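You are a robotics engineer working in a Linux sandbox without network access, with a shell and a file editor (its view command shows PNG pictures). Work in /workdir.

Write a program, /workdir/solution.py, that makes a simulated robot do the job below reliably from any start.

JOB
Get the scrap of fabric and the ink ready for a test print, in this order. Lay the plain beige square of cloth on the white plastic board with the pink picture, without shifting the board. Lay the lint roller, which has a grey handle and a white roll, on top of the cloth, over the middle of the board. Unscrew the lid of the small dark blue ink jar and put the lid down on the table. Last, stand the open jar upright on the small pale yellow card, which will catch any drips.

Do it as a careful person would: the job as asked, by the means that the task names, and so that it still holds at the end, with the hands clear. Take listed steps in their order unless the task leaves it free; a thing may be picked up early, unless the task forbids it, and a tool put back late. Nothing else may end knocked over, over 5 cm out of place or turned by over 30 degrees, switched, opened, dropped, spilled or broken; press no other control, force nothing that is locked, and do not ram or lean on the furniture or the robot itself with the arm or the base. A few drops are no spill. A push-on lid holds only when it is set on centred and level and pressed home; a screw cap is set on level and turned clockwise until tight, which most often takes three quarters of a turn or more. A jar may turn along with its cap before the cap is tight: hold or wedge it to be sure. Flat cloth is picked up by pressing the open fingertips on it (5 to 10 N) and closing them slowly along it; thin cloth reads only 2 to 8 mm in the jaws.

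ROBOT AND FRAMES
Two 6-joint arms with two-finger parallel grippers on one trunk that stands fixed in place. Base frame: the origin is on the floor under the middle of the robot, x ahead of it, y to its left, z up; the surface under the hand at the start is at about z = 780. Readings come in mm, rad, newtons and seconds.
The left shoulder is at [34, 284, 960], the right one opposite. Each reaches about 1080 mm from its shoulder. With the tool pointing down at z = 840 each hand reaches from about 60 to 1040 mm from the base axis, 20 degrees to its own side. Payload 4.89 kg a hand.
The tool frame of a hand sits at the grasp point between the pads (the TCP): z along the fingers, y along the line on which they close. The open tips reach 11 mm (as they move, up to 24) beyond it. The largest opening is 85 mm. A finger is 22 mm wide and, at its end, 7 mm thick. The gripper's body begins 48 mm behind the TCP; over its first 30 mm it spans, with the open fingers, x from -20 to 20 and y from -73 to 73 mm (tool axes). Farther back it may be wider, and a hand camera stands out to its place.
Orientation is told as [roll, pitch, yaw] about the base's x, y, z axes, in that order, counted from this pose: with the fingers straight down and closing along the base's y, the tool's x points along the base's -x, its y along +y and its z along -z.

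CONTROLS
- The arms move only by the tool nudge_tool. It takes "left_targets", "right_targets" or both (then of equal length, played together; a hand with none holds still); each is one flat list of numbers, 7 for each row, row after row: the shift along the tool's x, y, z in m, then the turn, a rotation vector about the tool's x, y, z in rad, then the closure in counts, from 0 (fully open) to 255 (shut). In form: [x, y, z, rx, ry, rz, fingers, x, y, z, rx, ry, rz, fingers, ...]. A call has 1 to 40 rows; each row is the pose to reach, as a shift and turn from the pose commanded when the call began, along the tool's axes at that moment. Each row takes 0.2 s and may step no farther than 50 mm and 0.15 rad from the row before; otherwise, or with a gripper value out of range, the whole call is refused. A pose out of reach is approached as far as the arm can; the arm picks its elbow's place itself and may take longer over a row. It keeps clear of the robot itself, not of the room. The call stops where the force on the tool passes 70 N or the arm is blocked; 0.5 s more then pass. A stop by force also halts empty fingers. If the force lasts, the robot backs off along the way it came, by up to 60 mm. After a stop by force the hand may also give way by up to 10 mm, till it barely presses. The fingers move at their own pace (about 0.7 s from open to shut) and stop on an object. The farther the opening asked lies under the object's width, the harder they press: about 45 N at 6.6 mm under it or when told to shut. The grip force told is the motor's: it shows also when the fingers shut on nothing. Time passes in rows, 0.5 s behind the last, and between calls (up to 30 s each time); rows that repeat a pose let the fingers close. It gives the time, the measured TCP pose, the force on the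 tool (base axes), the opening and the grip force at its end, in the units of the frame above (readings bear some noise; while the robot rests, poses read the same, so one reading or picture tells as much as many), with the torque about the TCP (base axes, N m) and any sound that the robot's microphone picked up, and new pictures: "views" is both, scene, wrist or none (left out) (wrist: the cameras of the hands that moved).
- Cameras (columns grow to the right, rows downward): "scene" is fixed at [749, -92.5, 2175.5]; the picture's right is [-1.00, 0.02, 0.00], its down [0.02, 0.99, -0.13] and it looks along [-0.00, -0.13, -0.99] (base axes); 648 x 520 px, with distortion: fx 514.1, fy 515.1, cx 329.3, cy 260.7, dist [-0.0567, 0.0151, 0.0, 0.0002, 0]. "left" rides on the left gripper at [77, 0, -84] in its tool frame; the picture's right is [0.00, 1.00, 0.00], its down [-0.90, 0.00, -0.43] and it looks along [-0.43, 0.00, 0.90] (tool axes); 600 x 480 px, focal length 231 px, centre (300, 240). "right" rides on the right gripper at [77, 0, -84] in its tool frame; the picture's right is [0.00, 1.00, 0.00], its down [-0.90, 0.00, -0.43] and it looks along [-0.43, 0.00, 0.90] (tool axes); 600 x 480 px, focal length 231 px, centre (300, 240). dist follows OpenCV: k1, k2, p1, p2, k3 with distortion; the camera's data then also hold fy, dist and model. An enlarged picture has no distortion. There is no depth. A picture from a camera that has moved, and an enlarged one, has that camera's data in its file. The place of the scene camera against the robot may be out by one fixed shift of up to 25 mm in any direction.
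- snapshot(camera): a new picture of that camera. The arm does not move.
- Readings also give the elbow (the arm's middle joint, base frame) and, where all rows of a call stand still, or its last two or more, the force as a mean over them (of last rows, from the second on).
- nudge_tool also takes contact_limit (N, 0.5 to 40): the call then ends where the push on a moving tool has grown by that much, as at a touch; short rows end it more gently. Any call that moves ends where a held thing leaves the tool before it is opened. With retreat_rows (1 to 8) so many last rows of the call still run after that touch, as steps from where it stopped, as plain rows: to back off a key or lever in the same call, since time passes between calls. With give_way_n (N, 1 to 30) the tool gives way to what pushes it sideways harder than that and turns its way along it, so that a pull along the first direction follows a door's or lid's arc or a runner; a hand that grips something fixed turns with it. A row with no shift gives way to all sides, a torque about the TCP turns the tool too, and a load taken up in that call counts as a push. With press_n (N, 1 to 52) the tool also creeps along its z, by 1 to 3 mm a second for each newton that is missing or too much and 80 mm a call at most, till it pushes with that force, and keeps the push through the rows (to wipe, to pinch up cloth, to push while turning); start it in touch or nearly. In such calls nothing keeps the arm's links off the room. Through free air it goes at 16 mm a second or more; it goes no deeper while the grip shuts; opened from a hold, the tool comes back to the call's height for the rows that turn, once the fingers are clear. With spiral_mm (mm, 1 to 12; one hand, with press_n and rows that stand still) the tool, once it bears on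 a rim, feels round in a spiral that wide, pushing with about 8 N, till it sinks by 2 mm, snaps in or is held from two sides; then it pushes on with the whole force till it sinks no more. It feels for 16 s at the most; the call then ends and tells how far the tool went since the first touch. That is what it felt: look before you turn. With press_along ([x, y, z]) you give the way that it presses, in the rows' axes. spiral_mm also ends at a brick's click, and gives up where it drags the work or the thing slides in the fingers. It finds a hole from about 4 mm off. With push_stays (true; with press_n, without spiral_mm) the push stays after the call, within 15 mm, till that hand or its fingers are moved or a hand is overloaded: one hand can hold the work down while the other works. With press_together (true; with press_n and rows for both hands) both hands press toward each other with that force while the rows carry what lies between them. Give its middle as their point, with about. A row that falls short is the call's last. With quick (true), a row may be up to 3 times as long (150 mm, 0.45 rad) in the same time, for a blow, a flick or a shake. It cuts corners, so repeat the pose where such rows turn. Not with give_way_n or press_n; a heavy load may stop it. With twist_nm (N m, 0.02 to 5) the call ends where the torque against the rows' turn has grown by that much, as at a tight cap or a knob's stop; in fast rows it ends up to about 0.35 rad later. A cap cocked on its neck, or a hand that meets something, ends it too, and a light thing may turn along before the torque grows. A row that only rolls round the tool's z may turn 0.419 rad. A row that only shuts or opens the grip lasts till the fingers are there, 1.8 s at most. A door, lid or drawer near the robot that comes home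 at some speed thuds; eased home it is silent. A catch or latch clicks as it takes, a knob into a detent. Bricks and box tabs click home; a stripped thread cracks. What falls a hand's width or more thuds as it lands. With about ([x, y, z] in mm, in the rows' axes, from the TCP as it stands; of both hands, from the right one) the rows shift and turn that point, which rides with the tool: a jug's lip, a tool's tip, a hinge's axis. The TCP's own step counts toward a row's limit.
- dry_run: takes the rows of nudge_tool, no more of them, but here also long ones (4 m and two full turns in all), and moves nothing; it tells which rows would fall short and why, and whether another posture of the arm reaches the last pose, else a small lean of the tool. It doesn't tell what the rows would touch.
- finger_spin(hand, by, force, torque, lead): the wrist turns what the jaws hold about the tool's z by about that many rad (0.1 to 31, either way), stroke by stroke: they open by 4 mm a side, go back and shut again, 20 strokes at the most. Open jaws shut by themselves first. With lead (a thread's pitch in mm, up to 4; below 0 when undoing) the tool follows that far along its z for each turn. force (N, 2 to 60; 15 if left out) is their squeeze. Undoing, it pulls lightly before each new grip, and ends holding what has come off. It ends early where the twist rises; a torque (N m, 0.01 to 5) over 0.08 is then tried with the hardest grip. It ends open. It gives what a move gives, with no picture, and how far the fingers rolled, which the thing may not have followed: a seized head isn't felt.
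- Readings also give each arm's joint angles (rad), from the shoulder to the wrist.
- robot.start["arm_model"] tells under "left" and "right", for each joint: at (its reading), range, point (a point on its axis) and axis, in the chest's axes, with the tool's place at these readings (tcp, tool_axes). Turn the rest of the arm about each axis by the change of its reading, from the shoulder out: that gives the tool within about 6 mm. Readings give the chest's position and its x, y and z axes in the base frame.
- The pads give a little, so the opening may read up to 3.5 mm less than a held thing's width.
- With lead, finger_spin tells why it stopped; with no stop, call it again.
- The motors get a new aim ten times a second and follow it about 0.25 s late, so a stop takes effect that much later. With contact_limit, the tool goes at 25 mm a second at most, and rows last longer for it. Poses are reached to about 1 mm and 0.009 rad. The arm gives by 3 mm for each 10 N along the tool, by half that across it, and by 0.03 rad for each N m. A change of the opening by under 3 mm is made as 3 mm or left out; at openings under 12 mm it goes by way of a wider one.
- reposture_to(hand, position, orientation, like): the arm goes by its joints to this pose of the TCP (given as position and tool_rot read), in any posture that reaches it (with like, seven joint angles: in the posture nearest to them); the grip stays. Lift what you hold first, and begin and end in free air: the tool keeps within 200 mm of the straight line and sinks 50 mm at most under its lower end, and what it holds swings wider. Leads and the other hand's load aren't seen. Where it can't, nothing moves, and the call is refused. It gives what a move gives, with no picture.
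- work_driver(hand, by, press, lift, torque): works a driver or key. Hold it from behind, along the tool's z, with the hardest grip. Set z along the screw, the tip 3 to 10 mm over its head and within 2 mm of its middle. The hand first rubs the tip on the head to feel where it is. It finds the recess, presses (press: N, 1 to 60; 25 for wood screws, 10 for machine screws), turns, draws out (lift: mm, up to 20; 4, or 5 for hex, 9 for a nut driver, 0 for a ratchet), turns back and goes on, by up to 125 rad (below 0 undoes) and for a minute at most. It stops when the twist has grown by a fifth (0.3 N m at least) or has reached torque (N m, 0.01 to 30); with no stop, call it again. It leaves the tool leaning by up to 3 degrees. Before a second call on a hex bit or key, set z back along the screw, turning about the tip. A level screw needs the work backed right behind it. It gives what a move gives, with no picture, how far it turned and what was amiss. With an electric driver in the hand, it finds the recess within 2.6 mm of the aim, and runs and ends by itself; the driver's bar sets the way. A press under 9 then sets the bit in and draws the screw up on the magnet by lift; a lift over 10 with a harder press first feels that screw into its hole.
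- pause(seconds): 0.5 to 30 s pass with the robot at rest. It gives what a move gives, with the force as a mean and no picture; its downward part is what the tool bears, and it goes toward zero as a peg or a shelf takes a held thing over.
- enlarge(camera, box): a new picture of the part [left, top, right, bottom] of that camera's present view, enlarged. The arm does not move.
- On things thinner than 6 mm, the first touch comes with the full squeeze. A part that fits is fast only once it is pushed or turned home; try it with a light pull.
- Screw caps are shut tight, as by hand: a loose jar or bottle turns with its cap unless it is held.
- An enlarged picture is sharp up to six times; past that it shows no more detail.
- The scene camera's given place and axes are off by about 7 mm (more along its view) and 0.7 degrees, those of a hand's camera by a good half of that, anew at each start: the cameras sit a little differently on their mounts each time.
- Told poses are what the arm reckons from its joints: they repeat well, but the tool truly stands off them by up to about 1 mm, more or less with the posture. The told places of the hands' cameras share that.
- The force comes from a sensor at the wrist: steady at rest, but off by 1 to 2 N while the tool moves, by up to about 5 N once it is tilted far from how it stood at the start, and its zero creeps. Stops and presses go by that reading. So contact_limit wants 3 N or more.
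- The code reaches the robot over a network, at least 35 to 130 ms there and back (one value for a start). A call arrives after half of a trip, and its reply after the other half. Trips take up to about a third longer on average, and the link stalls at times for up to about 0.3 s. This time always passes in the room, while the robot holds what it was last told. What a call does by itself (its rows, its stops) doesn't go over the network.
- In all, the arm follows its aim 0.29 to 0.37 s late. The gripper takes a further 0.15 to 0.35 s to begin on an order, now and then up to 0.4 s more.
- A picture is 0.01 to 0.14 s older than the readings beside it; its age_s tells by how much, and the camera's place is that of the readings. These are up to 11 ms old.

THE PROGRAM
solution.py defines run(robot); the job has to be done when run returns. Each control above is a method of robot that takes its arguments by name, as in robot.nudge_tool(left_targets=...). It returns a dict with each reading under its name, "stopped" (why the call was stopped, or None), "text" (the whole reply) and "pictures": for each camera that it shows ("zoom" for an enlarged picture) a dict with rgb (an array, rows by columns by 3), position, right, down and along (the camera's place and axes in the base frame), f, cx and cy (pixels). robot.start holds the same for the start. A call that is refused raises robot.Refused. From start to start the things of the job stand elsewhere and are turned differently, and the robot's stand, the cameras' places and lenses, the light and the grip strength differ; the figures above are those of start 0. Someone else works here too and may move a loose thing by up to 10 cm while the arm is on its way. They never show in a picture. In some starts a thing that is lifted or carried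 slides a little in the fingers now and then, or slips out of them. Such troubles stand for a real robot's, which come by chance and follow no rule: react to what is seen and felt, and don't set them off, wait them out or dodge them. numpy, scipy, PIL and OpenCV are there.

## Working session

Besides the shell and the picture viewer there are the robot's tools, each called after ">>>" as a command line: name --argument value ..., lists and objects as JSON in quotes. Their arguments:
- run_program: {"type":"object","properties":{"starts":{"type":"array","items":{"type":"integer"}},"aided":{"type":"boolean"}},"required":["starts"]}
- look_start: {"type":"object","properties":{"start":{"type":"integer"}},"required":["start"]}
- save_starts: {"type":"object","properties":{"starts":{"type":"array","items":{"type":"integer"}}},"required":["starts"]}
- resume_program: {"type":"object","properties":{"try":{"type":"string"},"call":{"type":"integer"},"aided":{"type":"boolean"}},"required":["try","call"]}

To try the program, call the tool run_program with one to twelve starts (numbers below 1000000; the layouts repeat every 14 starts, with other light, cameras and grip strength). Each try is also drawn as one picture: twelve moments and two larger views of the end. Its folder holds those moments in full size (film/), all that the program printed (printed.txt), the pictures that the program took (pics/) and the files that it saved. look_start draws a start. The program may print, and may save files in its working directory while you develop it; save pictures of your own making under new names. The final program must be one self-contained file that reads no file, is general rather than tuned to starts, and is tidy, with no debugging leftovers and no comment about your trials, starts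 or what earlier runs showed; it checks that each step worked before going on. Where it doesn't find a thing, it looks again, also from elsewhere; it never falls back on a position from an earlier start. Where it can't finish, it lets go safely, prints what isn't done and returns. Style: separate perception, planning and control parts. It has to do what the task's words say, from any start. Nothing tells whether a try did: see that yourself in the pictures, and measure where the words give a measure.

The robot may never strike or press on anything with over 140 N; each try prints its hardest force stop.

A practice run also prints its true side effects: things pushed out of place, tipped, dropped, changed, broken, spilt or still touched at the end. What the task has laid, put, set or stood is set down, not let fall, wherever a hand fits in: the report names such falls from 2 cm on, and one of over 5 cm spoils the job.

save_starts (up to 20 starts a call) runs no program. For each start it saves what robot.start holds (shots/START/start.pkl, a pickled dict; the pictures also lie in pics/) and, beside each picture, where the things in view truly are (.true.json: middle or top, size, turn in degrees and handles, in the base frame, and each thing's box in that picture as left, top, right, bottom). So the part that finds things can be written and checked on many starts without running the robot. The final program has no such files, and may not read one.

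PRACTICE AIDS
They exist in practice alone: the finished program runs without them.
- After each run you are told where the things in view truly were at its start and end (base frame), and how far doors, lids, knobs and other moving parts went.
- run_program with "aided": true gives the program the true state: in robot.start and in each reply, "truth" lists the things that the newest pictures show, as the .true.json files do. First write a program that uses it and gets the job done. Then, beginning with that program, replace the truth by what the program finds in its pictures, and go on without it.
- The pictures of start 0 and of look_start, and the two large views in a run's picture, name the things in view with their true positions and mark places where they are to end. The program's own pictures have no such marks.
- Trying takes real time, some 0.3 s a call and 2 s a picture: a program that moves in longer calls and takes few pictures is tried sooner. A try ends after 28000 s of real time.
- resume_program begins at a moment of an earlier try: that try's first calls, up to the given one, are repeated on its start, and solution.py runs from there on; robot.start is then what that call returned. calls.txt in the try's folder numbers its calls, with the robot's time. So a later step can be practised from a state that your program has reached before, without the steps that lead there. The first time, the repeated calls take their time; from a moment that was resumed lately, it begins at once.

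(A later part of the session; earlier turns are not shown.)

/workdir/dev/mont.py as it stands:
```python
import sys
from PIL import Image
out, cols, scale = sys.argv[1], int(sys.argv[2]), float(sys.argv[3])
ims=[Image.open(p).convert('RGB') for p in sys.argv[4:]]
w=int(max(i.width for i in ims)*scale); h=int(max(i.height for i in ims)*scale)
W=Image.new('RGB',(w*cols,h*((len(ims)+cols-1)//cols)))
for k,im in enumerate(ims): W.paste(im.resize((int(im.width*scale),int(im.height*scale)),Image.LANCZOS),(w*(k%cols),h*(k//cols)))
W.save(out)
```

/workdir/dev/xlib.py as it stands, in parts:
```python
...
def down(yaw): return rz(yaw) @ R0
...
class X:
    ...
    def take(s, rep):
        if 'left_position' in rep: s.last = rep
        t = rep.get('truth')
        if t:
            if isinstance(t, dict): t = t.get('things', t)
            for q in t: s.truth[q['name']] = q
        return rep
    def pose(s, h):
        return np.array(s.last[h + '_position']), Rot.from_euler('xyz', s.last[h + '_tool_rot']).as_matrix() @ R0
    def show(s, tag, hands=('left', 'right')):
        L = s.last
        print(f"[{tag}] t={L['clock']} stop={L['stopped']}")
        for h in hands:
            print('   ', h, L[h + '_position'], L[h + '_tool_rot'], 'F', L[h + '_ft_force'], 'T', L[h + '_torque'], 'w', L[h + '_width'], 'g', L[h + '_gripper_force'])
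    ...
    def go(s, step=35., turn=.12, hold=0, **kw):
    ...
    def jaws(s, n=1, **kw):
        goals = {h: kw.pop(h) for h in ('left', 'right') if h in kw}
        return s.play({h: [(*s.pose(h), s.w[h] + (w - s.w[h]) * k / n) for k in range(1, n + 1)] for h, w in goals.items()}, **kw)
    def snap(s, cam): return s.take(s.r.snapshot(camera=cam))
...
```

View /workdir/tmp/m.png

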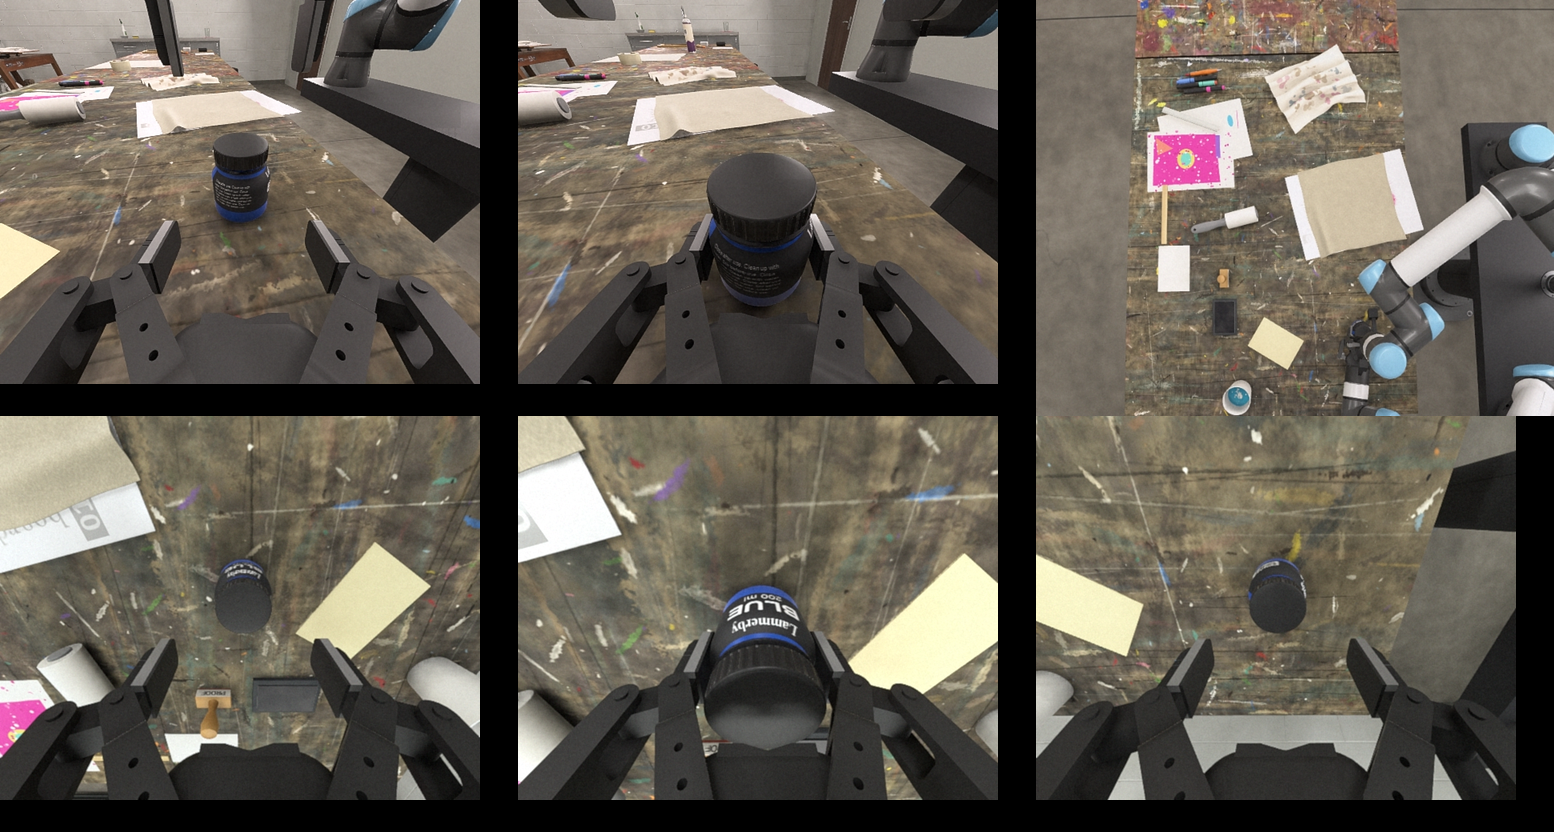

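```bash
cd /workdir/dev && cat ../runs/005_start0/calls.txt | tail -8 | paste -sd'|' && cat > e5.py <<'EOF'
def run(robot):
    x = X(robot); r = np.radians
    x.w = {'left': 0, 'right': 85}
    def jar(tag):
        print('  ', tag, [(x.truth[n]['centre'], x.truth[n]['yaw'], x.truth[n]['tilt']) for n in ('ink jar', 'ink jar lid')])
    def sh(tag):
        L = x.last; print(tag, L['clock'], L['stopped'], 'R', L['right_position'], round(np.degrees(L['right_tool_rot'][2])), L['right_ft_force'], L['right_torque'], L['right_width'], '| L', L['left_ft_force'], L['left_torque'], [k for k in L if 'sound' in k])
    x.go(right=([560.5, 129.5, 900], down(r(50)), 66))
    x.go(right=([560.5, 129.5, 865], down(r(50)), 66), step=5, contact_limit=6, views='both'); sh('at')
    for k in range(8):
        x.jaws(right=0); sh('grip')
        if k == 0:
            for a in (54, 58, 62, 70, 80):
                x.go(right=(None, down(r(a)), 0), turn=.05); sh('  part')
        x.go(right=(x.pose('right')[0] + [0, 0, .5], down(r(110)), 0), turn=.15); sh('turned')
        z = x.pose('right')[0]
        x.go(right=(z + [0, 0, 4], None, 0), step=1, contact_limit=8); sh('pull')
        x.snap('left'); jar('')
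        if not x.last['stopped'] and x.last['right_ft_force'][2] > -3 and x.pose('right')[0][2] > z[2] + 3.5: break
        x.go(right=(z, None, 0))
        x.jaws(right=66)
        x.go(right=(None, down(r(50)), 66), turn=.14)
EOF
cat xlib.py e5.py > ../solution.py
```

```text
26 74.1 s nudge_tool|27 76.4 s nudge_tool|28 76.6 s dry_run|29 76.7 s dry_run|30 76.8 s dry_run|31 76.9 s dry_run|32 77.0 s dry_run|33 77.1 s dry_run
```

>>> resume_program --try "runs/005_start0" --call 27 --aided true

```text
start 0: the program ran to its end; ended at 140 s after 39 calls; force stops 0; side effects: ink blue is still touched; ink blue/cap is still touched; picture: runs/006_start0/film.png
truly, at the start (base frame, mm): calico square middle [551.0, 159.0, 781.0], its own corners [[396.0, 318.0, 781.0], [394.0, 15.0, 781.0], [697.0, 6.0, 781.0], [699.0, 309.0, 781.0]], 100% lying open; plastic board middle [565.0, -284.0, 781.0], turned -77.0 degrees; lint roller middle [997.0, -229.0, 806.0], turned -167.0 degrees; ink jar middle [794.0, 4.0, 819.0], turned -90.0 degrees; side table top [854.0, -211.0, 780.0], turned -90.0 degrees; swatch card middle [835.0, 167.0, 781.0], turned 149.0 degrees; ink jar lid middle [794.0, 4.0, 854.0], turned -90.0 degrees
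truly, at the end (base frame, mm): calico square middle [578.0, -281.0, 783.0], its own corners [[393.0, -162.0, 782.0], [459.0, -456.0, 782.0], [755.0, -393.0, 782.0], [681.0, -103.0, 782.0]], 100% lying open; plastic board middle [565.0, -284.0, 781.0], turned -77.0 degrees; lint roller middle [997.0, -229.0, 806.0], turned -167.0 degrees; ink jar middle [560.0, 130.0, 819.0], turned -86.0 degrees; side table top [854.0, -211.0, 780.0], turned -90.0 degrees; swatch card middle [835.0, 167.0, 781.0], turned 149.0 degrees; ink jar lid middle [560.0, 130.0, 862.0], turned -151.0 degrees; mixing cup middle [950.0, 315.0, 828.0], turned -90.0 degrees; ink pad middle [1000.0, 80.0, 786.0], turned -90.0 degrees
04, 0.1, 0.25] []
  part 89.8 None R [561.1, 129.4, 865.7] 81 [-0.3, 3.0, 3.0] [0.03, -0.07, -0.09] 52.5 | L [2.7, -1.9, 0.9] [0.0, 0.08, -0.1] []
turned 91.4 None R [560.7, 129.8, 866.2] 110 [1.8, 1.9, 0.8] [-0.04, -0.09, -0.05] 52.5 | L [0.2, -1.6, 1.4] [0.05, 0.03, -0.14] []
pull 93.2 stopped in row 4 (right hand): the force on the tool changed by as much as was asked; the commanded pose now lies on the row's line, as far along as the tool got R [560.6, 129.9, 866.5] 110 [0.9, 1.2, -2.4] [0.0, -0.05, 0.01] 52.5 | L [1.2, -0.3, 1.3] [0.1, 0.03, -0.31] []
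    [([560.0, 130.0, 819.0], -86.0, 0), ([560.0, 130.0, 855.0], -29.0, 0)]
grip 100.4 None R [560.6, 129.8, 866.5] 50 [-0.7, 1.2, 0.5] [0.0, -0.01, 0.01] 51.5 | L [2.7, -0.7, 0.6] [0.12, 0.09, -0.26] []
turned 102.8 None R [560.8, 129.7, 867.0] 110 [0.3, 0.7, 0.7] [-0.03, 0.02, -0.05] 51.5 | L [1.9, -0.4, 0.4] [0.1, 0.09, -0.2] []
pull 104.4 None R [560.8, 129.7, 868.4] 110 [1.1, 1.4, -6.1] [0.02, -0.03, -0.03] 51.5 | L [1.1, -1.0, 5.1] [0.12, 0.08, -0.23] []
    [([561.0, 130.0, 821.0], -86.0, 0), ([560.0, 130.0, 857.0], 31.0, 0)]
grip 112.5 None R [560.0, 129.5, 869.9] 50 [-0.8, 1.3, 0.5] [-0.02, 0.13, 0.0] 52.1 | L [2.8, -0.3, 0.6] [0.08, -0.03, -0.23] []
turned 114.7 None R [560.8, 129.7, 870.6] 110 [0.0, 0.6, 0.5] [-0.08, -0.03, -0.04] 52.1 | L [1.7, 0.4, 0.7] [0.1, 0.07, -0.16] []
pull 116.3 None R [560.9, 129.5, 871.7] 110 [0.5, 1.0, -5.6] [-0.07, -0.11, -0.03] 52.1 | L [1.0, -0.3, 3.9] [0.04, 0.08, -0.21] []
    [([561.0, 130.0, 821.0], -86.0, 0), ([560.0, 130.0, 858.0], 90.0, 0)]
grip 124.3 None R [560.5, 129.5, 873.3] 50 [-0.3, 2.5, -0.2] [0.05, 0.09, -0.01] 52.5 | L [2.4, -2.0, 0.8] [0.18, 0.08, -0.2] []
turned 126.5 None R [560.6, 130.0, 873.9] 110 [-0.4, 1.8, 0.9] [-0.07, -0.03, -0.05] 52.5 | L [2.2, -0.6, 0.9] [0.14, 0.11, -0.18] []
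pull 128.1 None R [560.8, 130.0, 875.1] 110 [0.5, 1.6, -5.3] [-0.1, -0.08, -0.04] 52.5 | L [1.3, -0.7, 4.5] [0.12, 0.09, -0.21] []
    [([561.0, 130.0, 821.0], -86.0, 0), ([560.0, 130.0, 859.0], 149.0, 0)]
grip 136.3 None R [560.4, 129.8, 876.5] 50 [-0.8, 0.1, 0.1] [0.02, 0.03, -0.01] 51.5 | L [2.5, 0.2, 0.9] [0.12, 0.06, -0.2] []
turned 138.5 None R [560.8, 129.8, 877.0] 110 [0.0, -0.3, 0.3] [0.03, -0.01, -0.01] 51.5 | L [1.8, 0.7, 0.8] [0.1, 0.05, -0.21] []
pull 140.1 None R [560.9, 129.7, 881.2] 110 [-0.4, 0.4, -0.6] [-0.07, -0.06, 0.0] 51.5 | L [2.0, 0.8, 1.0] [0.11, 0.05, -0.23] []
    [([560.0, 130.0, 819.0], -86.0, 0), ([560.0, 130.0, 862.0], -151.0, 0)]
```

```bash
cd /workdir; D=$(ls -d runs/* | tail -1); P=$D/pics; python3 dev/mont.py tmp/m.png 3 0.7 $(ls $P/*_left.png | tail -5) $(ls $P/*_right.png | tail -1)
```

```text
(no output)
```

View /workdir/tmp/m.png

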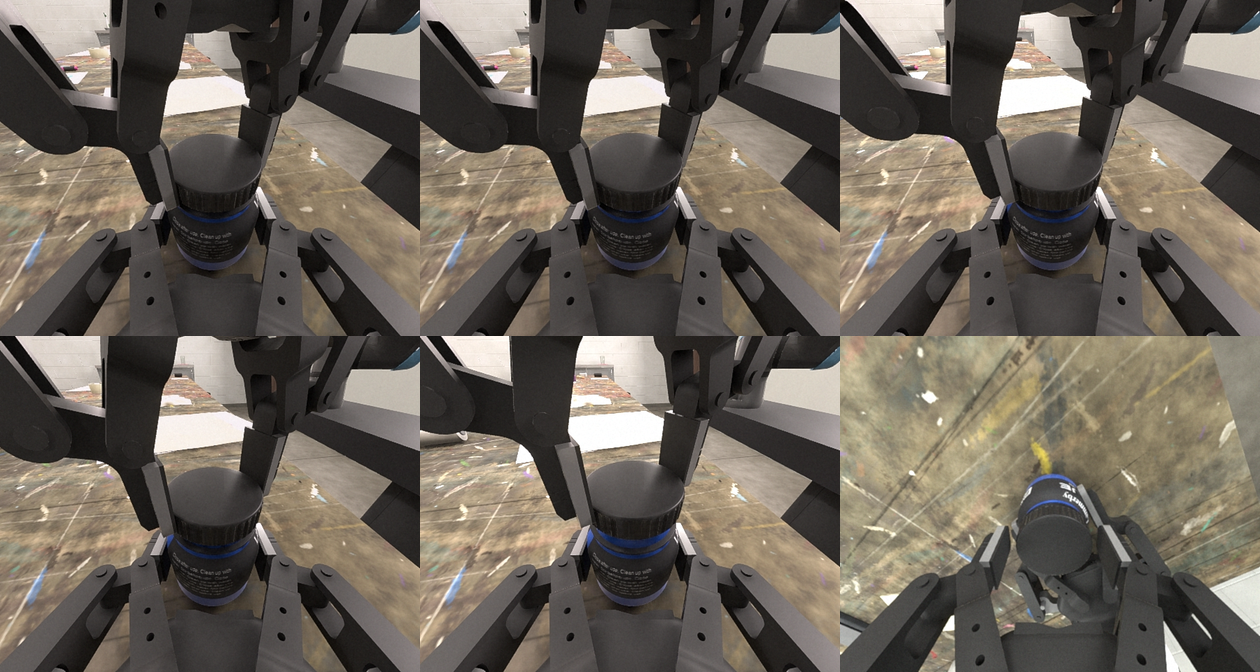

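```bash
cd /workdir; head -8 runs/006_start0/printed.txt | cut -c1-220; tail -3 runs/006_start0/calls.txt; cd dev; cat > e6.py <<'EOF'
def run(robot):
    x = X(robot); r = np.radians
    x.w = {'left': 0, 'right': 0}
    def tr(*names):
        print('  ', [(n, x.truth[n]['centre'], x.truth[n]['yaw'], x.truth[n]['tilt'], x.truth[n]['foot_top_z']) for n in names])
    x.go(right=(x.pose('right')[0] + [0, 0, 25], None, 0), step=5, views='wrist'); x.show('off'); x.snap('left')
    x.go(right=([470, 50, 906], None, 0), step=15)
    x.go(right=([470, 50, 820], None, 0), step=15)
    x.go(right=([470, 50, 795], None, 0), step=2, contact_limit=4, views='wrist'); x.show('lid down', ['right']); tr('ink jar lid')
    x.jaws(right=75)
    x.go(right=([470, 50, 950], down(r(60)), 85), views='wrist'); tr('ink jar lid')
    x.go(right=([850, -230, 1000], down(0), 85), views='both')
    x.take(robot.enlarge(camera='right', box=[200, 120, 400, 280]))
    x.go(right=([950, -240, 900], down(r(13)), 85), views='wrist'); x.show('roller', ['right'])
    x.go(right=([900, -200, 900], down(r(103)), 85), views='wrist'); x.show('roller', ['right'])
    print(x.truth['lint roller'])
EOF
cat xlib.py e6.py > ../solution.py
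```

```text
at 80.8 None R [560.3, 129.2, 865.0] 50 [0.4, 0.2, 0.3] [-0.04, 0.06, 0.01] 66.3 | L [1.5, 1.0, 0.6] [0.01, 0.08, -0.21] []
grip 83.2 None R [560.3, 129.2, 865.4] 50 [0.3, 0.2, 0.1] [-0.03, 0.05, 0.01] 52.5 | L [1.5, 0.9, 1.1] [0.08, 0.06, -0.18] []
  part 84.3 None R [560.5, 129.5, 865.5] 53 [0.3, 1.7, -0.3] [0.09, -0.03, -0.64] 52.5 | L [1.5, -0.8, 0.6] [0.06, 0.11, 0.42] []
  part 85.6 None R [561.0, 129.8, 865.4] 58 [0.3, 3.8, 1.2] [0.05, 0.0, -0.78] 52.5 | L [1.0, -2.0, 0.4] [0.08, 0.05, 0.62] []
  part 86.8 None R [561.0, 129.6, 865.5] 62 [0.0, 3.4, 1.2] [0.07, -0.04, -0.79] 52.5 | L [1.7, -2.7, 0.6] [0.08, 0.08, 0.57] []
  part 88.2 None R [561.2, 129.5, 865.6] 71 [0.4, 3.2, 2.5] [0.02, 0.02, -0.45] 52.5 | L [2.1, -1.6, 0.5] [0.04, 0.1, 0.25] []
  part 89.8 None R [561.1, 129.4, 865.7] 81 [-0.3, 3.0, 3.0] [0.03, -0.07, -0.09] 52.5 | L [2.7, -1.9, 0.9] [0.0, 0.08, -0.1] []
turned 91.4 None R [560.7, 129.8, 866.2] 110 [1.8, 1.9, 0.8] [-0.04, -0.09, -0.05] 52.5 | L [0.2, -1.6, 1.4] [0.05, 0.03, -0.14] []
64 138.5 s nudge_tool
65 140.1 s nudge_tool
66 140.2 s snapshot
```

>>> resume_program --try "runs/006_start0" --call 66 --aided true

```text
start 0: the program ran to its end; ended at 163 s after 11 calls; force stops 0; side effects: ink blue is still touched; picture: runs/007_start0/film.png
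truly, at the start (base frame, mm): calico square middle [551.0, 159.0, 781.0], its own corners [[396.0, 318.0, 781.0], [394.0, 15.0, 781.0], [697.0, 6.0, 781.0], [699.0, 309.0, 781.0]], 100% lying open; plastic board middle [565.0, -284.0, 781.0], turned -77.0 degrees; lint roller middle [997.0, -229.0, 806.0], turned -167.0 degrees; ink jar middle [794.0, 4.0, 819.0], turned -90.0 degrees; side table top [854.0, -211.0, 780.0], turned -90.0 degrees; swatch card middle [835.0, 167.0, 781.0], turned 149.0 degrees; ink jar lid middle [794.0, 4.0, 854.0], turned -90.0 degrees
truly, at the end (base frame, mm): calico square middle [578.0, -281.0, 783.0], its own corners [[393.0, -162.0, 782.0], [459.0, -456.0, 782.0], [755.0, -393.0, 782.0], [681.0, -103.0, 782.0]], 100% lying open; plastic board middle [565.0, -284.0, 781.0], turned -77.0 degrees; lint roller middle [997.0, -229.0, 806.0], turned -167.0 degrees; ink jar middle [560.0, 130.0, 819.0], turned -86.0 degrees; side table top [854.0, -211.0, 780.0], turned -90.0 degrees; swatch card middle [835.0, 167.0, 781.0], turned 149.0 degrees; ink jar lid middle [469.0, 50.0, 787.0], turned -151.0 degrees; rubber stamp middle [1000.0, -45.0, 816.0], turned -90.0 degrees; ink pad middle [1000.0, 80.0, 786.0], turned -90.0 degrees; proof card middle [1170.0, -80.0, 781.0], turned -90.0 degrees; stirring stick middle [1204.0, -261.0, 782.0], turned -90.0 degrees; test print middle [1120.0, -448.0, 781.0], its own corners [[968.0, -349.0, 780.0], [975.0, -558.0, 781.0], [1272.0, -548.0, 780.0], [1264.0, -338.0, 780.0]], 100% lying open; paper sheet middle [1072.0, -531.0, 780.0], its own corners [[904.0, -459.0, 780.0], [948.0, -664.0, 780.0], [1239.0, -602.0, 780.0], [1195.0, -397.0, 780.0]], 100% lying open; mixing cup middle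 [950.0, 315.0, 828.0], turned -90.0 degrees
[off] t=142.0 stop=None
    left [560.5, 135.2, 816.7] [0.002, 1.307, 1.399] F [1.9, 0.5, 0.9] T [0.11, 0.05, -0.23] w 59.7 g 41.7
    right [560.7, 129.8, 906.0] [0.002, 0.004, 1.921] F [0.0, -0.2, 0.1] T [0.01, -0.01, 0.0] w 51.5 g 44.4
[lid down] t=149.5 stop=stopped in row 10 (right hand): the force on the tool changed by as much as was asked; the commanded pose now lies on the row's line, as far along as the tool got
    right [469.3, 49.7, 806.2] [0.002, 0.004, 1.921] F [0.4, -0.1, 1.3] T [-0.04, 0.02, 0.01] w 51.5 g 44.2
   [('ink jar lid', [469.0, 50.0, 787.0], -151.0, 0, [780.0, 794.0])]
   [('ink jar lid', [469.0, 50.0, 787.0], -151.0, 0, [780.0, 794.0])]
[roller] t=159.0 stop=None
    right [949.0, -241.8, 899.9] [-0.007, -0.005, 0.225] F [0.4, 0.6, 0.7] T [-0.11, 0.07, 0.01] w 85.1 g 0.1
[roller] t=162.6 stop=None
    right [901.1, -199.2, 900.9] [0.004, 0.002, 1.801] F [0.2, 0.1, -0.3] T [-0.03, 0.02, 0.0] w 85.1 g 0.1
{'name': 'lint roller', 'centre': [997.0, -229.0, 806.0], 'size': [217.0, 51.0, 51.0], 'yaw': -167.0, 'tilt': 0, 'foot_top_z': [780.0, 831.0], 'handles': [[1052.0, -216.0, 806.0]]}
```

```bash
cd /workdir; D=$(ls -d runs/* | tail -1); P=$D/pics; ls $P | grep png | tail -14 | paste -sd' '; python3 dev/mont.py tmp/m.png 3 0.8 $(ls $P/*_left.png | tail -2 | head -1) $(ls $P/*_right.png | tail -5 | sed -n '1p;2p;4p;5p') $(ls $P/*zoom*.png | tail -1)
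```

```text
092_left.png 093_right.png 094_left.png 098_right.png 100_right.png 102_right.png 102_scene.png 103_zoom.png 104_right.png 105_right.png
```

View /workdir/tmp/m.png

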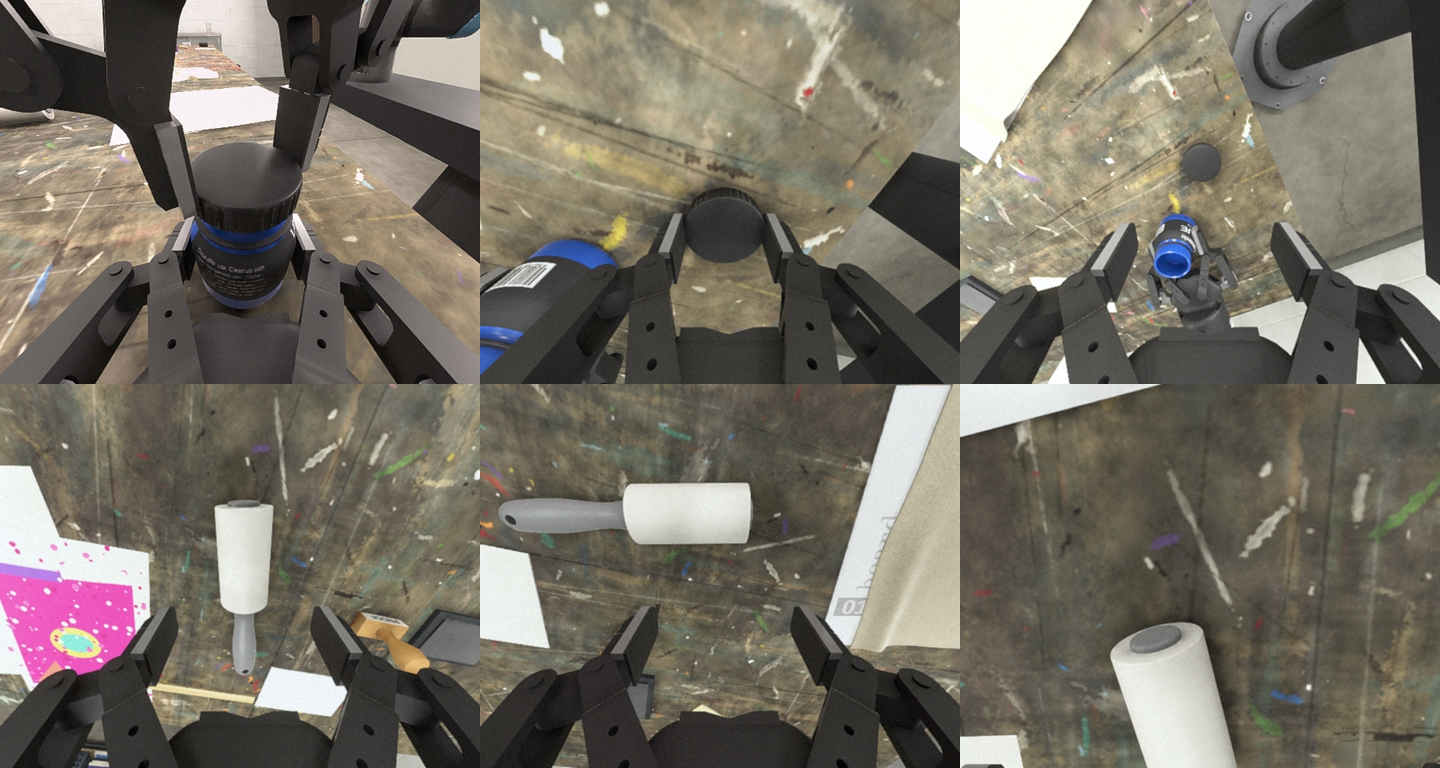

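>>> save_starts --starts '[20,21,22,23,24,25,26,27,28,29,30,31,32,33,34,35,36,37,38,39]'

```text
shots/20: start.pkl, pics/000_scene.true.json, pics/000_right.true.json, pics/000_left.true.json
shots/21: start.pkl, pics/000_scene.true.json, pics/000_right.true.json, pics/000_left.true.json
shots/22: start.pkl, pics/000_scene.true.json, pics/000_right.true.json, pics/000_left.true.json
shots/23: start.pkl, pics/000_scene.true.json, pics/000_right.true.json, pics/000_left.true.json
shots/24: start.pkl, pics/000_scene.true.json, pics/000_right.true.json, pics/000_left.true.json
shots/25: start.pkl, pics/000_scene.true.json, pics/000_right.true.json, pics/000_left.true.json
shots/26: start.pkl, pics/000_scene.true.json, pics/000_right.true.json, pics/000_left.true.json
shots/27: start.pkl, pics/000_scene.true.json, pics/000_right.true.json, pics/000_left.true.json
shots/28: start.pkl, pics/000_scene.true.json, pics/000_right.true.json, pics/000_left.true.json
shots/29: start.pkl, pics/000_scene.true.json, pics/000_right.true.json, pics/000_left.true.json
shots/30: start.pkl, pics/000_scene.true.json, pics/000_right.true.json, pics/000_left.true.json
shots/31: start.pkl, pics/000_scene.true.json, pics/000_right.true.json, pics/000_left.true.json
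shots/32: start.pkl, pics/000_scene.true.json, pics/000_right.true.json, pics/000_left.true.json
shots/33: start.pkl, pics/000_scene.true.json, pics/000_right.true.json, pics/000_left.true.json
shots/34: start.pkl, pics/000_scene.true.json, pics/000_right.true.json, pics/000_left.true.json
shots/35: start.pkl, pics/000_scene.true.json, pics/000_right.true.json, pics/000_left.true.json
shots/36: start.pkl, pics/000_scene.true.json, pics/000_right.true.json, pics/000_left.true.json
shots/37: start.pkl, pics/000_scene.true.json, pics/000_right.true.json, pics/000_left.true.json
shots/38: start.pkl, pics/000_scene.true.json, pics/000_right.true.json, pics/000_left.true.json
shots/39: start.pkl, pics/000_scene.true.json, pics/000_right.true.json, pics/000_left.true.json
```

>>> save_starts --starts '[40,41,42,43,44,45,46,47,48,49,50,51,52,53,54,55,56,57,58,59]'

```text
shots/40: start.pkl, pics/000_scene.true.json, pics/000_right.true.json, pics/000_left.true.json
shots/41: start.pkl, pics/000_scene.true.json, pics/000_right.true.json, pics/000_left.true.json
shots/42: start.pkl, pics/000_scene.true.json, pics/000_right.true.json, pics/000_left.true.json
shots/43: start.pkl, pics/000_scene.true.json, pics/000_right.true.json, pics/000_left.true.json
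shots/44: start.pkl, pics/000_scene.true.json, pics/000_right.true.json, pics/000_left.true.json
shots/45: start.pkl, pics/000_scene.true.json, pics/000_right.true.json, pics/000_left.true.json
shots/46: start.pkl, pics/000_scene.true.json, pics/000_right.true.json, pics/000_left.true.json
shots/47: start.pkl, pics/000_scene.true.json, pics/000_right.true.json, pics/000_left.true.json
shots/48: start.pkl, pics/000_scene.true.json, pics/000_right.true.json, pics/000_left.true.json
shots/49: start.pkl, pics/000_scene.true.json, pics/000_right.true.json, pics/000_left.true.json
shots/50: start.pkl, pics/000_scene.true.json, pics/000_right.true.json, pics/000_left.true.json
shots/51: start.pkl, pics/000_scene.true.json, pics/000_right.true.json, pics/000_left.true.json
shots/52: start.pkl, pics/000_scene.true.json, pics/000_right.true.json, pics/000_left.true.json
shots/53: start.pkl, pics/000_scene.true.json, pics/000_right.true.json, pics/000_left.true.json
shots/54: start.pkl, pics/000_scene.true.json, pics/000_right.true.json, pics/000_left.true.json
shots/55: start.pkl, pics/000_scene.true.json, pics/000_right.true.json, pics/000_left.true.json
shots/56: start.pkl, pics/000_scene.true.json, pics/000_right.true.json, pics/000_left.true.json
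shots/57: start.pkl, pics/000_scene.true.json, pics/000_right.true.json, pics/000_left.true.json
shots/58: start.pkl, pics/000_scene.true.json, pics/000_right.true.json, pics/000_left.true.json
shots/59: start.pkl, pics/000_scene.true.json, pics/000_right.true.json, pics/000_left.true.json
```

```bash
cd /workdir; cat > dev/stats.py <<'EOF'
import pickle, json, numpy as np, cv2
from scipy.spatial.transform import Rotation as Rot
np.set_printoptions(precision=2, suppress=True, linewidth=200)
R0=np.diag([-1.,1,-1])
seen=set(); cams=[]
for i in range(60):
    s=pickle.load(open(f'shots/{i}/start.pkl','rb'))
    p=s['pictures']['scene']; cams.append([*p['position'],p['f'],*p['rgb'].shape[:2],p.get('dist',[0])[0]])
    seen.add(('scene',p.get('model'),len(p.get('dist',[]))))
    for h in ('left','right'):
        p=s['pictures'][h]; R=Rot.from_euler('xyz',s[h+'_tool_rot']).as_matrix()@R0
        seen.add((h,tuple(np.round(R.T@(p['position']-s[h+'_position'])/2)*2),tuple(np.round(R.T@p['along'],1)),p['f'],p['rgb'].shape,p.get('model')))
for k in sorted(seen,key=str): print(str(k).replace('np.float64',''))
cams=np.array(cams); print(cams.min(0),cams.max(0))
EOF
python3 dev/stats.py
```

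```text
('left', ((76.0), (-0.0), (-84.0)), ((-0.4), (0.0), (0.9)), 231.0, (480, 600, 3), None)
('left', ((76.0), (0.0), (-82.0)), ((-0.4), (0.0), (0.9)), 231.0, (480, 600, 3), None)
('left', ((78.0), (0.0), (-82.0)), ((-0.4), (0.0), (0.9)), 231.0, (480, 600, 3), None)
('left', ((78.0), (0.0), (-84.0)), ((-0.4), (-0.0), (0.9)), 231.0, (480, 600, 3), None)
('right', ((76.0), (-0.0), (-84.0)), ((-0.4), (0.0), (0.9)), 231.0, (480, 600, 3), None)
('right', ((76.0), (-2.0), (-84.0)), ((-0.4), (0.0), (0.9)), 231.0, (480, 600, 3), None)
('right', ((76.0), (2.0), (-84.0)), ((-0.4), (0.0), (0.9)), 231.0, (480, 600, 3), None)
('right', ((78.0), (-0.0), (-84.0)), ((-0.4), (0.0), (0.9)), 231.0, (480, 600, 3), None)
('right', ((78.0), (-2.0), (-84.0)), ((-0.4), (0.0), (0.9)), 231.0, (480, 600, 3), None)
('right', ((78.0), (2.0), (-84.0)), ((-0.4), (0.0), (0.9)), 231.0, (480, 600, 3), None)
('scene', 'radial', 5)
[ 282.4  -574.6  2081.1   313.5   520.    648.     -0.06] [1274.7   305.8  2178.    555.3   520.    648.     -0.06]
```

```bash
cd /workdir; cat > dev/util.py <<'EOF'
import pickle, json, numpy as np, cv2
np.set_printoptions(precision=2, suppress=True, linewidth=200)
def load(i):
    s=pickle.load(open(f'/workdir/shots/{i}/start.pkl','rb')); T={}
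    for c in ['left','right','scene']:
        for t in json.load(open(f'/workdir/shots/{i}/pics/000_{c}.true.json'))['things']: T[t['name']]=t
    return s,T
def proj(p,P):
    d=np.asarray(P,float)-p['position']; z=d@p['along']; x=d@p['right']/z; y=d@p['down']/z
    if 'dist' in p:
        k1,k2,p1,p2,k3=p['dist']; r=x*x+y*y; g=1+k1*r+k2*r*r+k3*r**3
        x,y=x*g+2*p1*x*y+p2*(r+2*x*x), y*g+p1*(r+2*y*y)+2*p2*x*y
    return np.stack([p['cx']+p['f']*x,p['cy']+p.get('fy',p['f'])*y],-1)
EOF
cat > dev/stats2.py <<'EOF'
from util import *
def samp(p,P,cam):
    uv=proj(p,P); h,w=p['rgb'].shape[:2]
    ok=(uv[:,0]>1)&(uv[:,0]<w-2)&(uv[:,1]>1)&(uv[:,1]<(h-2 if cam=='scene' else 255))
    if ok.mean()<.3: return None
    return p['rgb'][uv[ok,1].round().astype(int),uv[ok,0].round().astype(int)].astype(float)
def grid(c,yaw,a,b,z,n=15):
    yaw=np.radians(yaw); u=np.array([np.cos(yaw),np.sin(yaw)]); v=np.array([-u[1],u[0]])
    return np.array([[*(np.array(c[:2])+i*u+j*v),z] for i in np.linspace(*a,n) for j in np.linspace(*b,n)])
out={}
for i in range(60):
    s,T=load(i); tc=np.array(T['side table']['top'])
    for cam,p in s['pictures'].items():
        tab=samp(p,grid(tc,0,(-430,430),(-570,570),780,60),'scene' if cam=='scene' else 'x') if cam=='scene' else None
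        if tab is None:
            uv=proj(p,grid(tc,0,(-430,430),(-570,570),780,80)); ok=(uv[:,0]>1)&(uv[:,0]<598)&(uv[:,1]>1)&(uv[:,1]<255)
            tab=p['rgb'][uv[ok,1].astype(int),uv[ok,0].astype(int)].astype(float)
        tab=np.median(tab[(tab.mean(1)<140)&(tab.mean(1)>30)],0)
        G={'table':None}
        if 'calico square' in T: G['cloth']=grid(T['calico square']['centre'],0,(-120,120),(-120,120),782)
        t=T['swatch card']; G['card']=grid(t['centre'],t['yaw'],(-45,45),(-25,25),782)
        t=T['plastic board']; G['board']=np.r_[grid(t['centre'],t['yaw'],(-110,110),(-180,-150),782),grid(t['centre'],t['yaw'],(-110,110),(150,180),782)]
        G['proof']=grid(tc+[316,131,0],0,(-30,30),(-40,40),782)
        G['rag']=grid(tc+[-168,-486,0],0,(-60,60),(-60,60),785)
        for k,P in G.items():
            v=tab[None] if P is None else samp(p,P,cam)
            if v is None: continue
            if k!='table':
                v=v[v.mean(1)>110]
                if len(v)<30: continue
            m=np.median(v,0); out.setdefault((k,cam=='scene'),[]).append([*m,m[1]/tab[1],np.log(m[0]/m[1]),np.log(m[1]/m[2]),np.log(m[0]/m[1]*tab[1]/tab[0]),np.log(m[1]/m[2]*tab[2]/tab[1])])
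print('R G B  G/tab  logR/G logG/B | rel')
for k,v in sorted(out.items()):
    v=np.array(v); print(k,len(v)); 
    for q in (0,50,100): print('    ',np.percentile(v,q,axis=0))
EOF
cd dev; python3 stats2.py
```

```text
R G B  G/tab  logR/G logG/B | rel
('board', False) 95
     [178.   186.   181.     2.07  -0.08  -0.06  -0.09  -0.2 ]
     [222.   225.   227.     2.41  -0.01  -0.    -0.06  -0.17]
     [255.   255.   255.     2.71   0.06   0.04  -0.02  -0.09]
('board', True) 60
     [194.   194.   197.     2.24  -0.07  -0.06  -0.09  -0.22]
     [232.25 234.   235.75   2.46  -0.01  -0.01  -0.05  -0.16]
     [255.   255.   255.     2.73   0.06   0.04  -0.02  -0.1 ]
('card', False) 13
     [209.   204.   158.     2.17   0.01   0.17  -0.07   0.03]
     [236.   228.   181.     2.4    0.04   0.24  -0.02   0.06]
     [255.   247.   205.5    2.57   0.07   0.27   0.     0.08]
('card', True) 60
     [190.   185.   148.     2.2   -0.02   0.17  -0.06   0.02]
     [227.5  220.   177.5    2.32   0.03   0.21  -0.01   0.06]
     [255.   252.   209.     2.44   0.08   0.28   0.01   0.09]
('cloth', False) 104
     [150.   146.   129.     1.65  -0.04   0.06  -0.04  -0.06]
     [188.   182.   160.     1.9    0.03   0.13  -0.02  -0.03]
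     [232.   225.   206.     2.16   0.1    0.19   0.     0.  ]
('cloth', True) 60
     [161.   154.   134.     1.81  -0.02   0.09  -0.03  -0.04]
     [187.   181.   158.     1.92   0.03   0.13  -0.01  -0.02]
     [223.   212.   188.     1.98   0.11   0.19   0.     0.01]
('proof', True) 60
     [201.   199.   192.     2.3   -0.06  -0.02  -0.08  -0.17]
     [236.   236.   231.     2.49  -0.     0.02  -0.05  -0.13]
     [255.   255.   255.     2.66   0.05   0.08  -0.02  -0.1 ]
('rag', False) 54
     [168.   164.   154.     2.    -0.03   0.01  -0.03  -0.11]
     [208.75 199.   183.     2.11   0.04   0.08  -0.01  -0.08]
     [254.   248.5  230.5    2.23   0.11   0.14   0.01  -0.06]
('rag', True) 60
     [176.   173.   155.     1.98  -0.19   0.01  -0.27  -0.19]
     [208.   200.5  185.     2.11   0.04   0.08  -0.    -0.07]
     [242.5  235.   233.     2.22   0.1    0.14   0.02  -0.05]
('table', False) 120
     [80.   80.   67.    1.   -0.02  0.08 -0.   -0.  ]
     [99.   94.   80.    1.    0.05  0.16  0.    0.  ]
     [123.5  114.   101.     1.     0.13   0.23   0.     0.  ]
('table', True) 60
     [85.   80.   67.    1.   -0.02  0.1  -0.   -0.  ]
     [99.   95.   82.    1.    0.04  0.15  0.    0.  ]
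     [116.   111.   100.     1.     0.12   0.23   0.     0.  ]
```

```bash
cd /workdir; python3 -c "
from PIL import Image; import numpy as np,glob
for f,pts in [('runs/007_start0/pics/100_right.png',{'cloth':(40,60),'cloth2':(20,20),'table':(200,130),'floor':(480,200),'lid':(302,203)}),('runs/007_start0/pics/098_right.png',{'table':(200,130),'lid':(305,290)}),('runs/007_start0/pics/105_right.png',{'cloth':(575,290),'board':(545,120),'table':(400,130),'roll':(260,160),'handle':(100,165)}),('runs/005_start0/pics/'+sorted(glob.os.listdir('runs/005_start0/pics'))[-1].split('_')[0]+'_left.png',{})]:
    a=np.array(Image.open(f).convert('RGB')).astype(float)
    print(f,a.mean(),{k:np.median(a[v-6:v+6,u-6:u+6].reshape(-1,3),0) for k,(u,v) in pts.items()})
for f in sorted(glob.glob('runs/00[2357]*/pics/*[tm].png')):
    a=np.array(Image.open(f).convert('RGB')).astype(float)/255
    print(f[5:8],f[-13:-4],round(a.mean(),2),round((a**2.2).mean(),3),round(np.percentile(a,98),2),end=' | ')
"
```

```text
runs/007_start0/pics/100_right.png 126.5446724537037 {'cloth': array([254., 255., 248.]), 'cloth2': array([255., 255., 249.]), 'table': array([167., 156., 126.]), 'floor': array([140., 137., 122.]), 'lid': array([83., 83., 82.])}
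runs/007_start0/pics/098_right.png 106.43238310185185 {'table': array([168., 157., 130.]), 'lid': array([49., 50., 48.])}
runs/007_start0/pics/105_right.png 106.82783217592592 {'cloth': array([206. , 200.5, 177. ]), 'board': array([188. , 181. , 158.5]), 'table': array([90., 85., 69.]), 'roll': array([224., 226., 218.]), 'handle': array([161. , 163.5, 162. ])}
runs/005_start0/pics/040_left.png 93.65140046296297 {}
002 /000_left 0.42 0.203 0.92 | 002 000_right 0.41 0.205 0.82 | 002 /001_left 0.47 0.259 0.94 | 002 001_right 0.46 0.25 0.9 | 002 /007_left 0.45 0.228 0.88 | 002 007_right 0.43 0.209 0.78 | 002 /008_left 0.48 0.275 0.97 | 002 008_right 0.44 0.228 0.89 | 003 /010_left 0.49 0.29 0.99 | 003 010_right 0.44 0.237 0.9 | 003 /013_left 0.38 0.184 0.92 | 003 013_right 0.44 0.25 0.98 | 003 /016_left 0.48 0.27 0.92 | 003 016_right 0.47 0.252 0.92 | 003 /017_left 0.48 0.267 0.92 | 003 017_right 0.45 0.237 0.91 | 003 /018_left 0.44 0.242 0.97 | 003 018_right 0.5 0.3 0.96 | 005 /024_left 0.45 0.244 0.96 | 005 024_right 0.52 0.325 0.99 | 005 /026_left 0.38 0.158 0.91 | 005 026_right 0.41 0.2 0.95 | 005 030_right 0.42 0.211 1.0 | 005 035_right 0.37 0.15 0.95 | 005 /038_left 0.4 0.178 0.95 | 005 /040_left 0.37 0.156 0.91 | 007 /092_left 0.4 0.199 0.95 | 007 093_right 0.46 0.236 0.99 | 007 /094_left 0.47 0.26 0.98 | 007 098_right 0.42 0.182 0.75 | 007 100_right 0.5 0.274 1.0 | 007 102_right 0.43 0.223 0.93 | 007 /103_zoom 0.4 0.165 0.93 | 007 104_right 0.43 0.221 0.96 | 007 105_right 0.42 0.211 0.93 | 
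```

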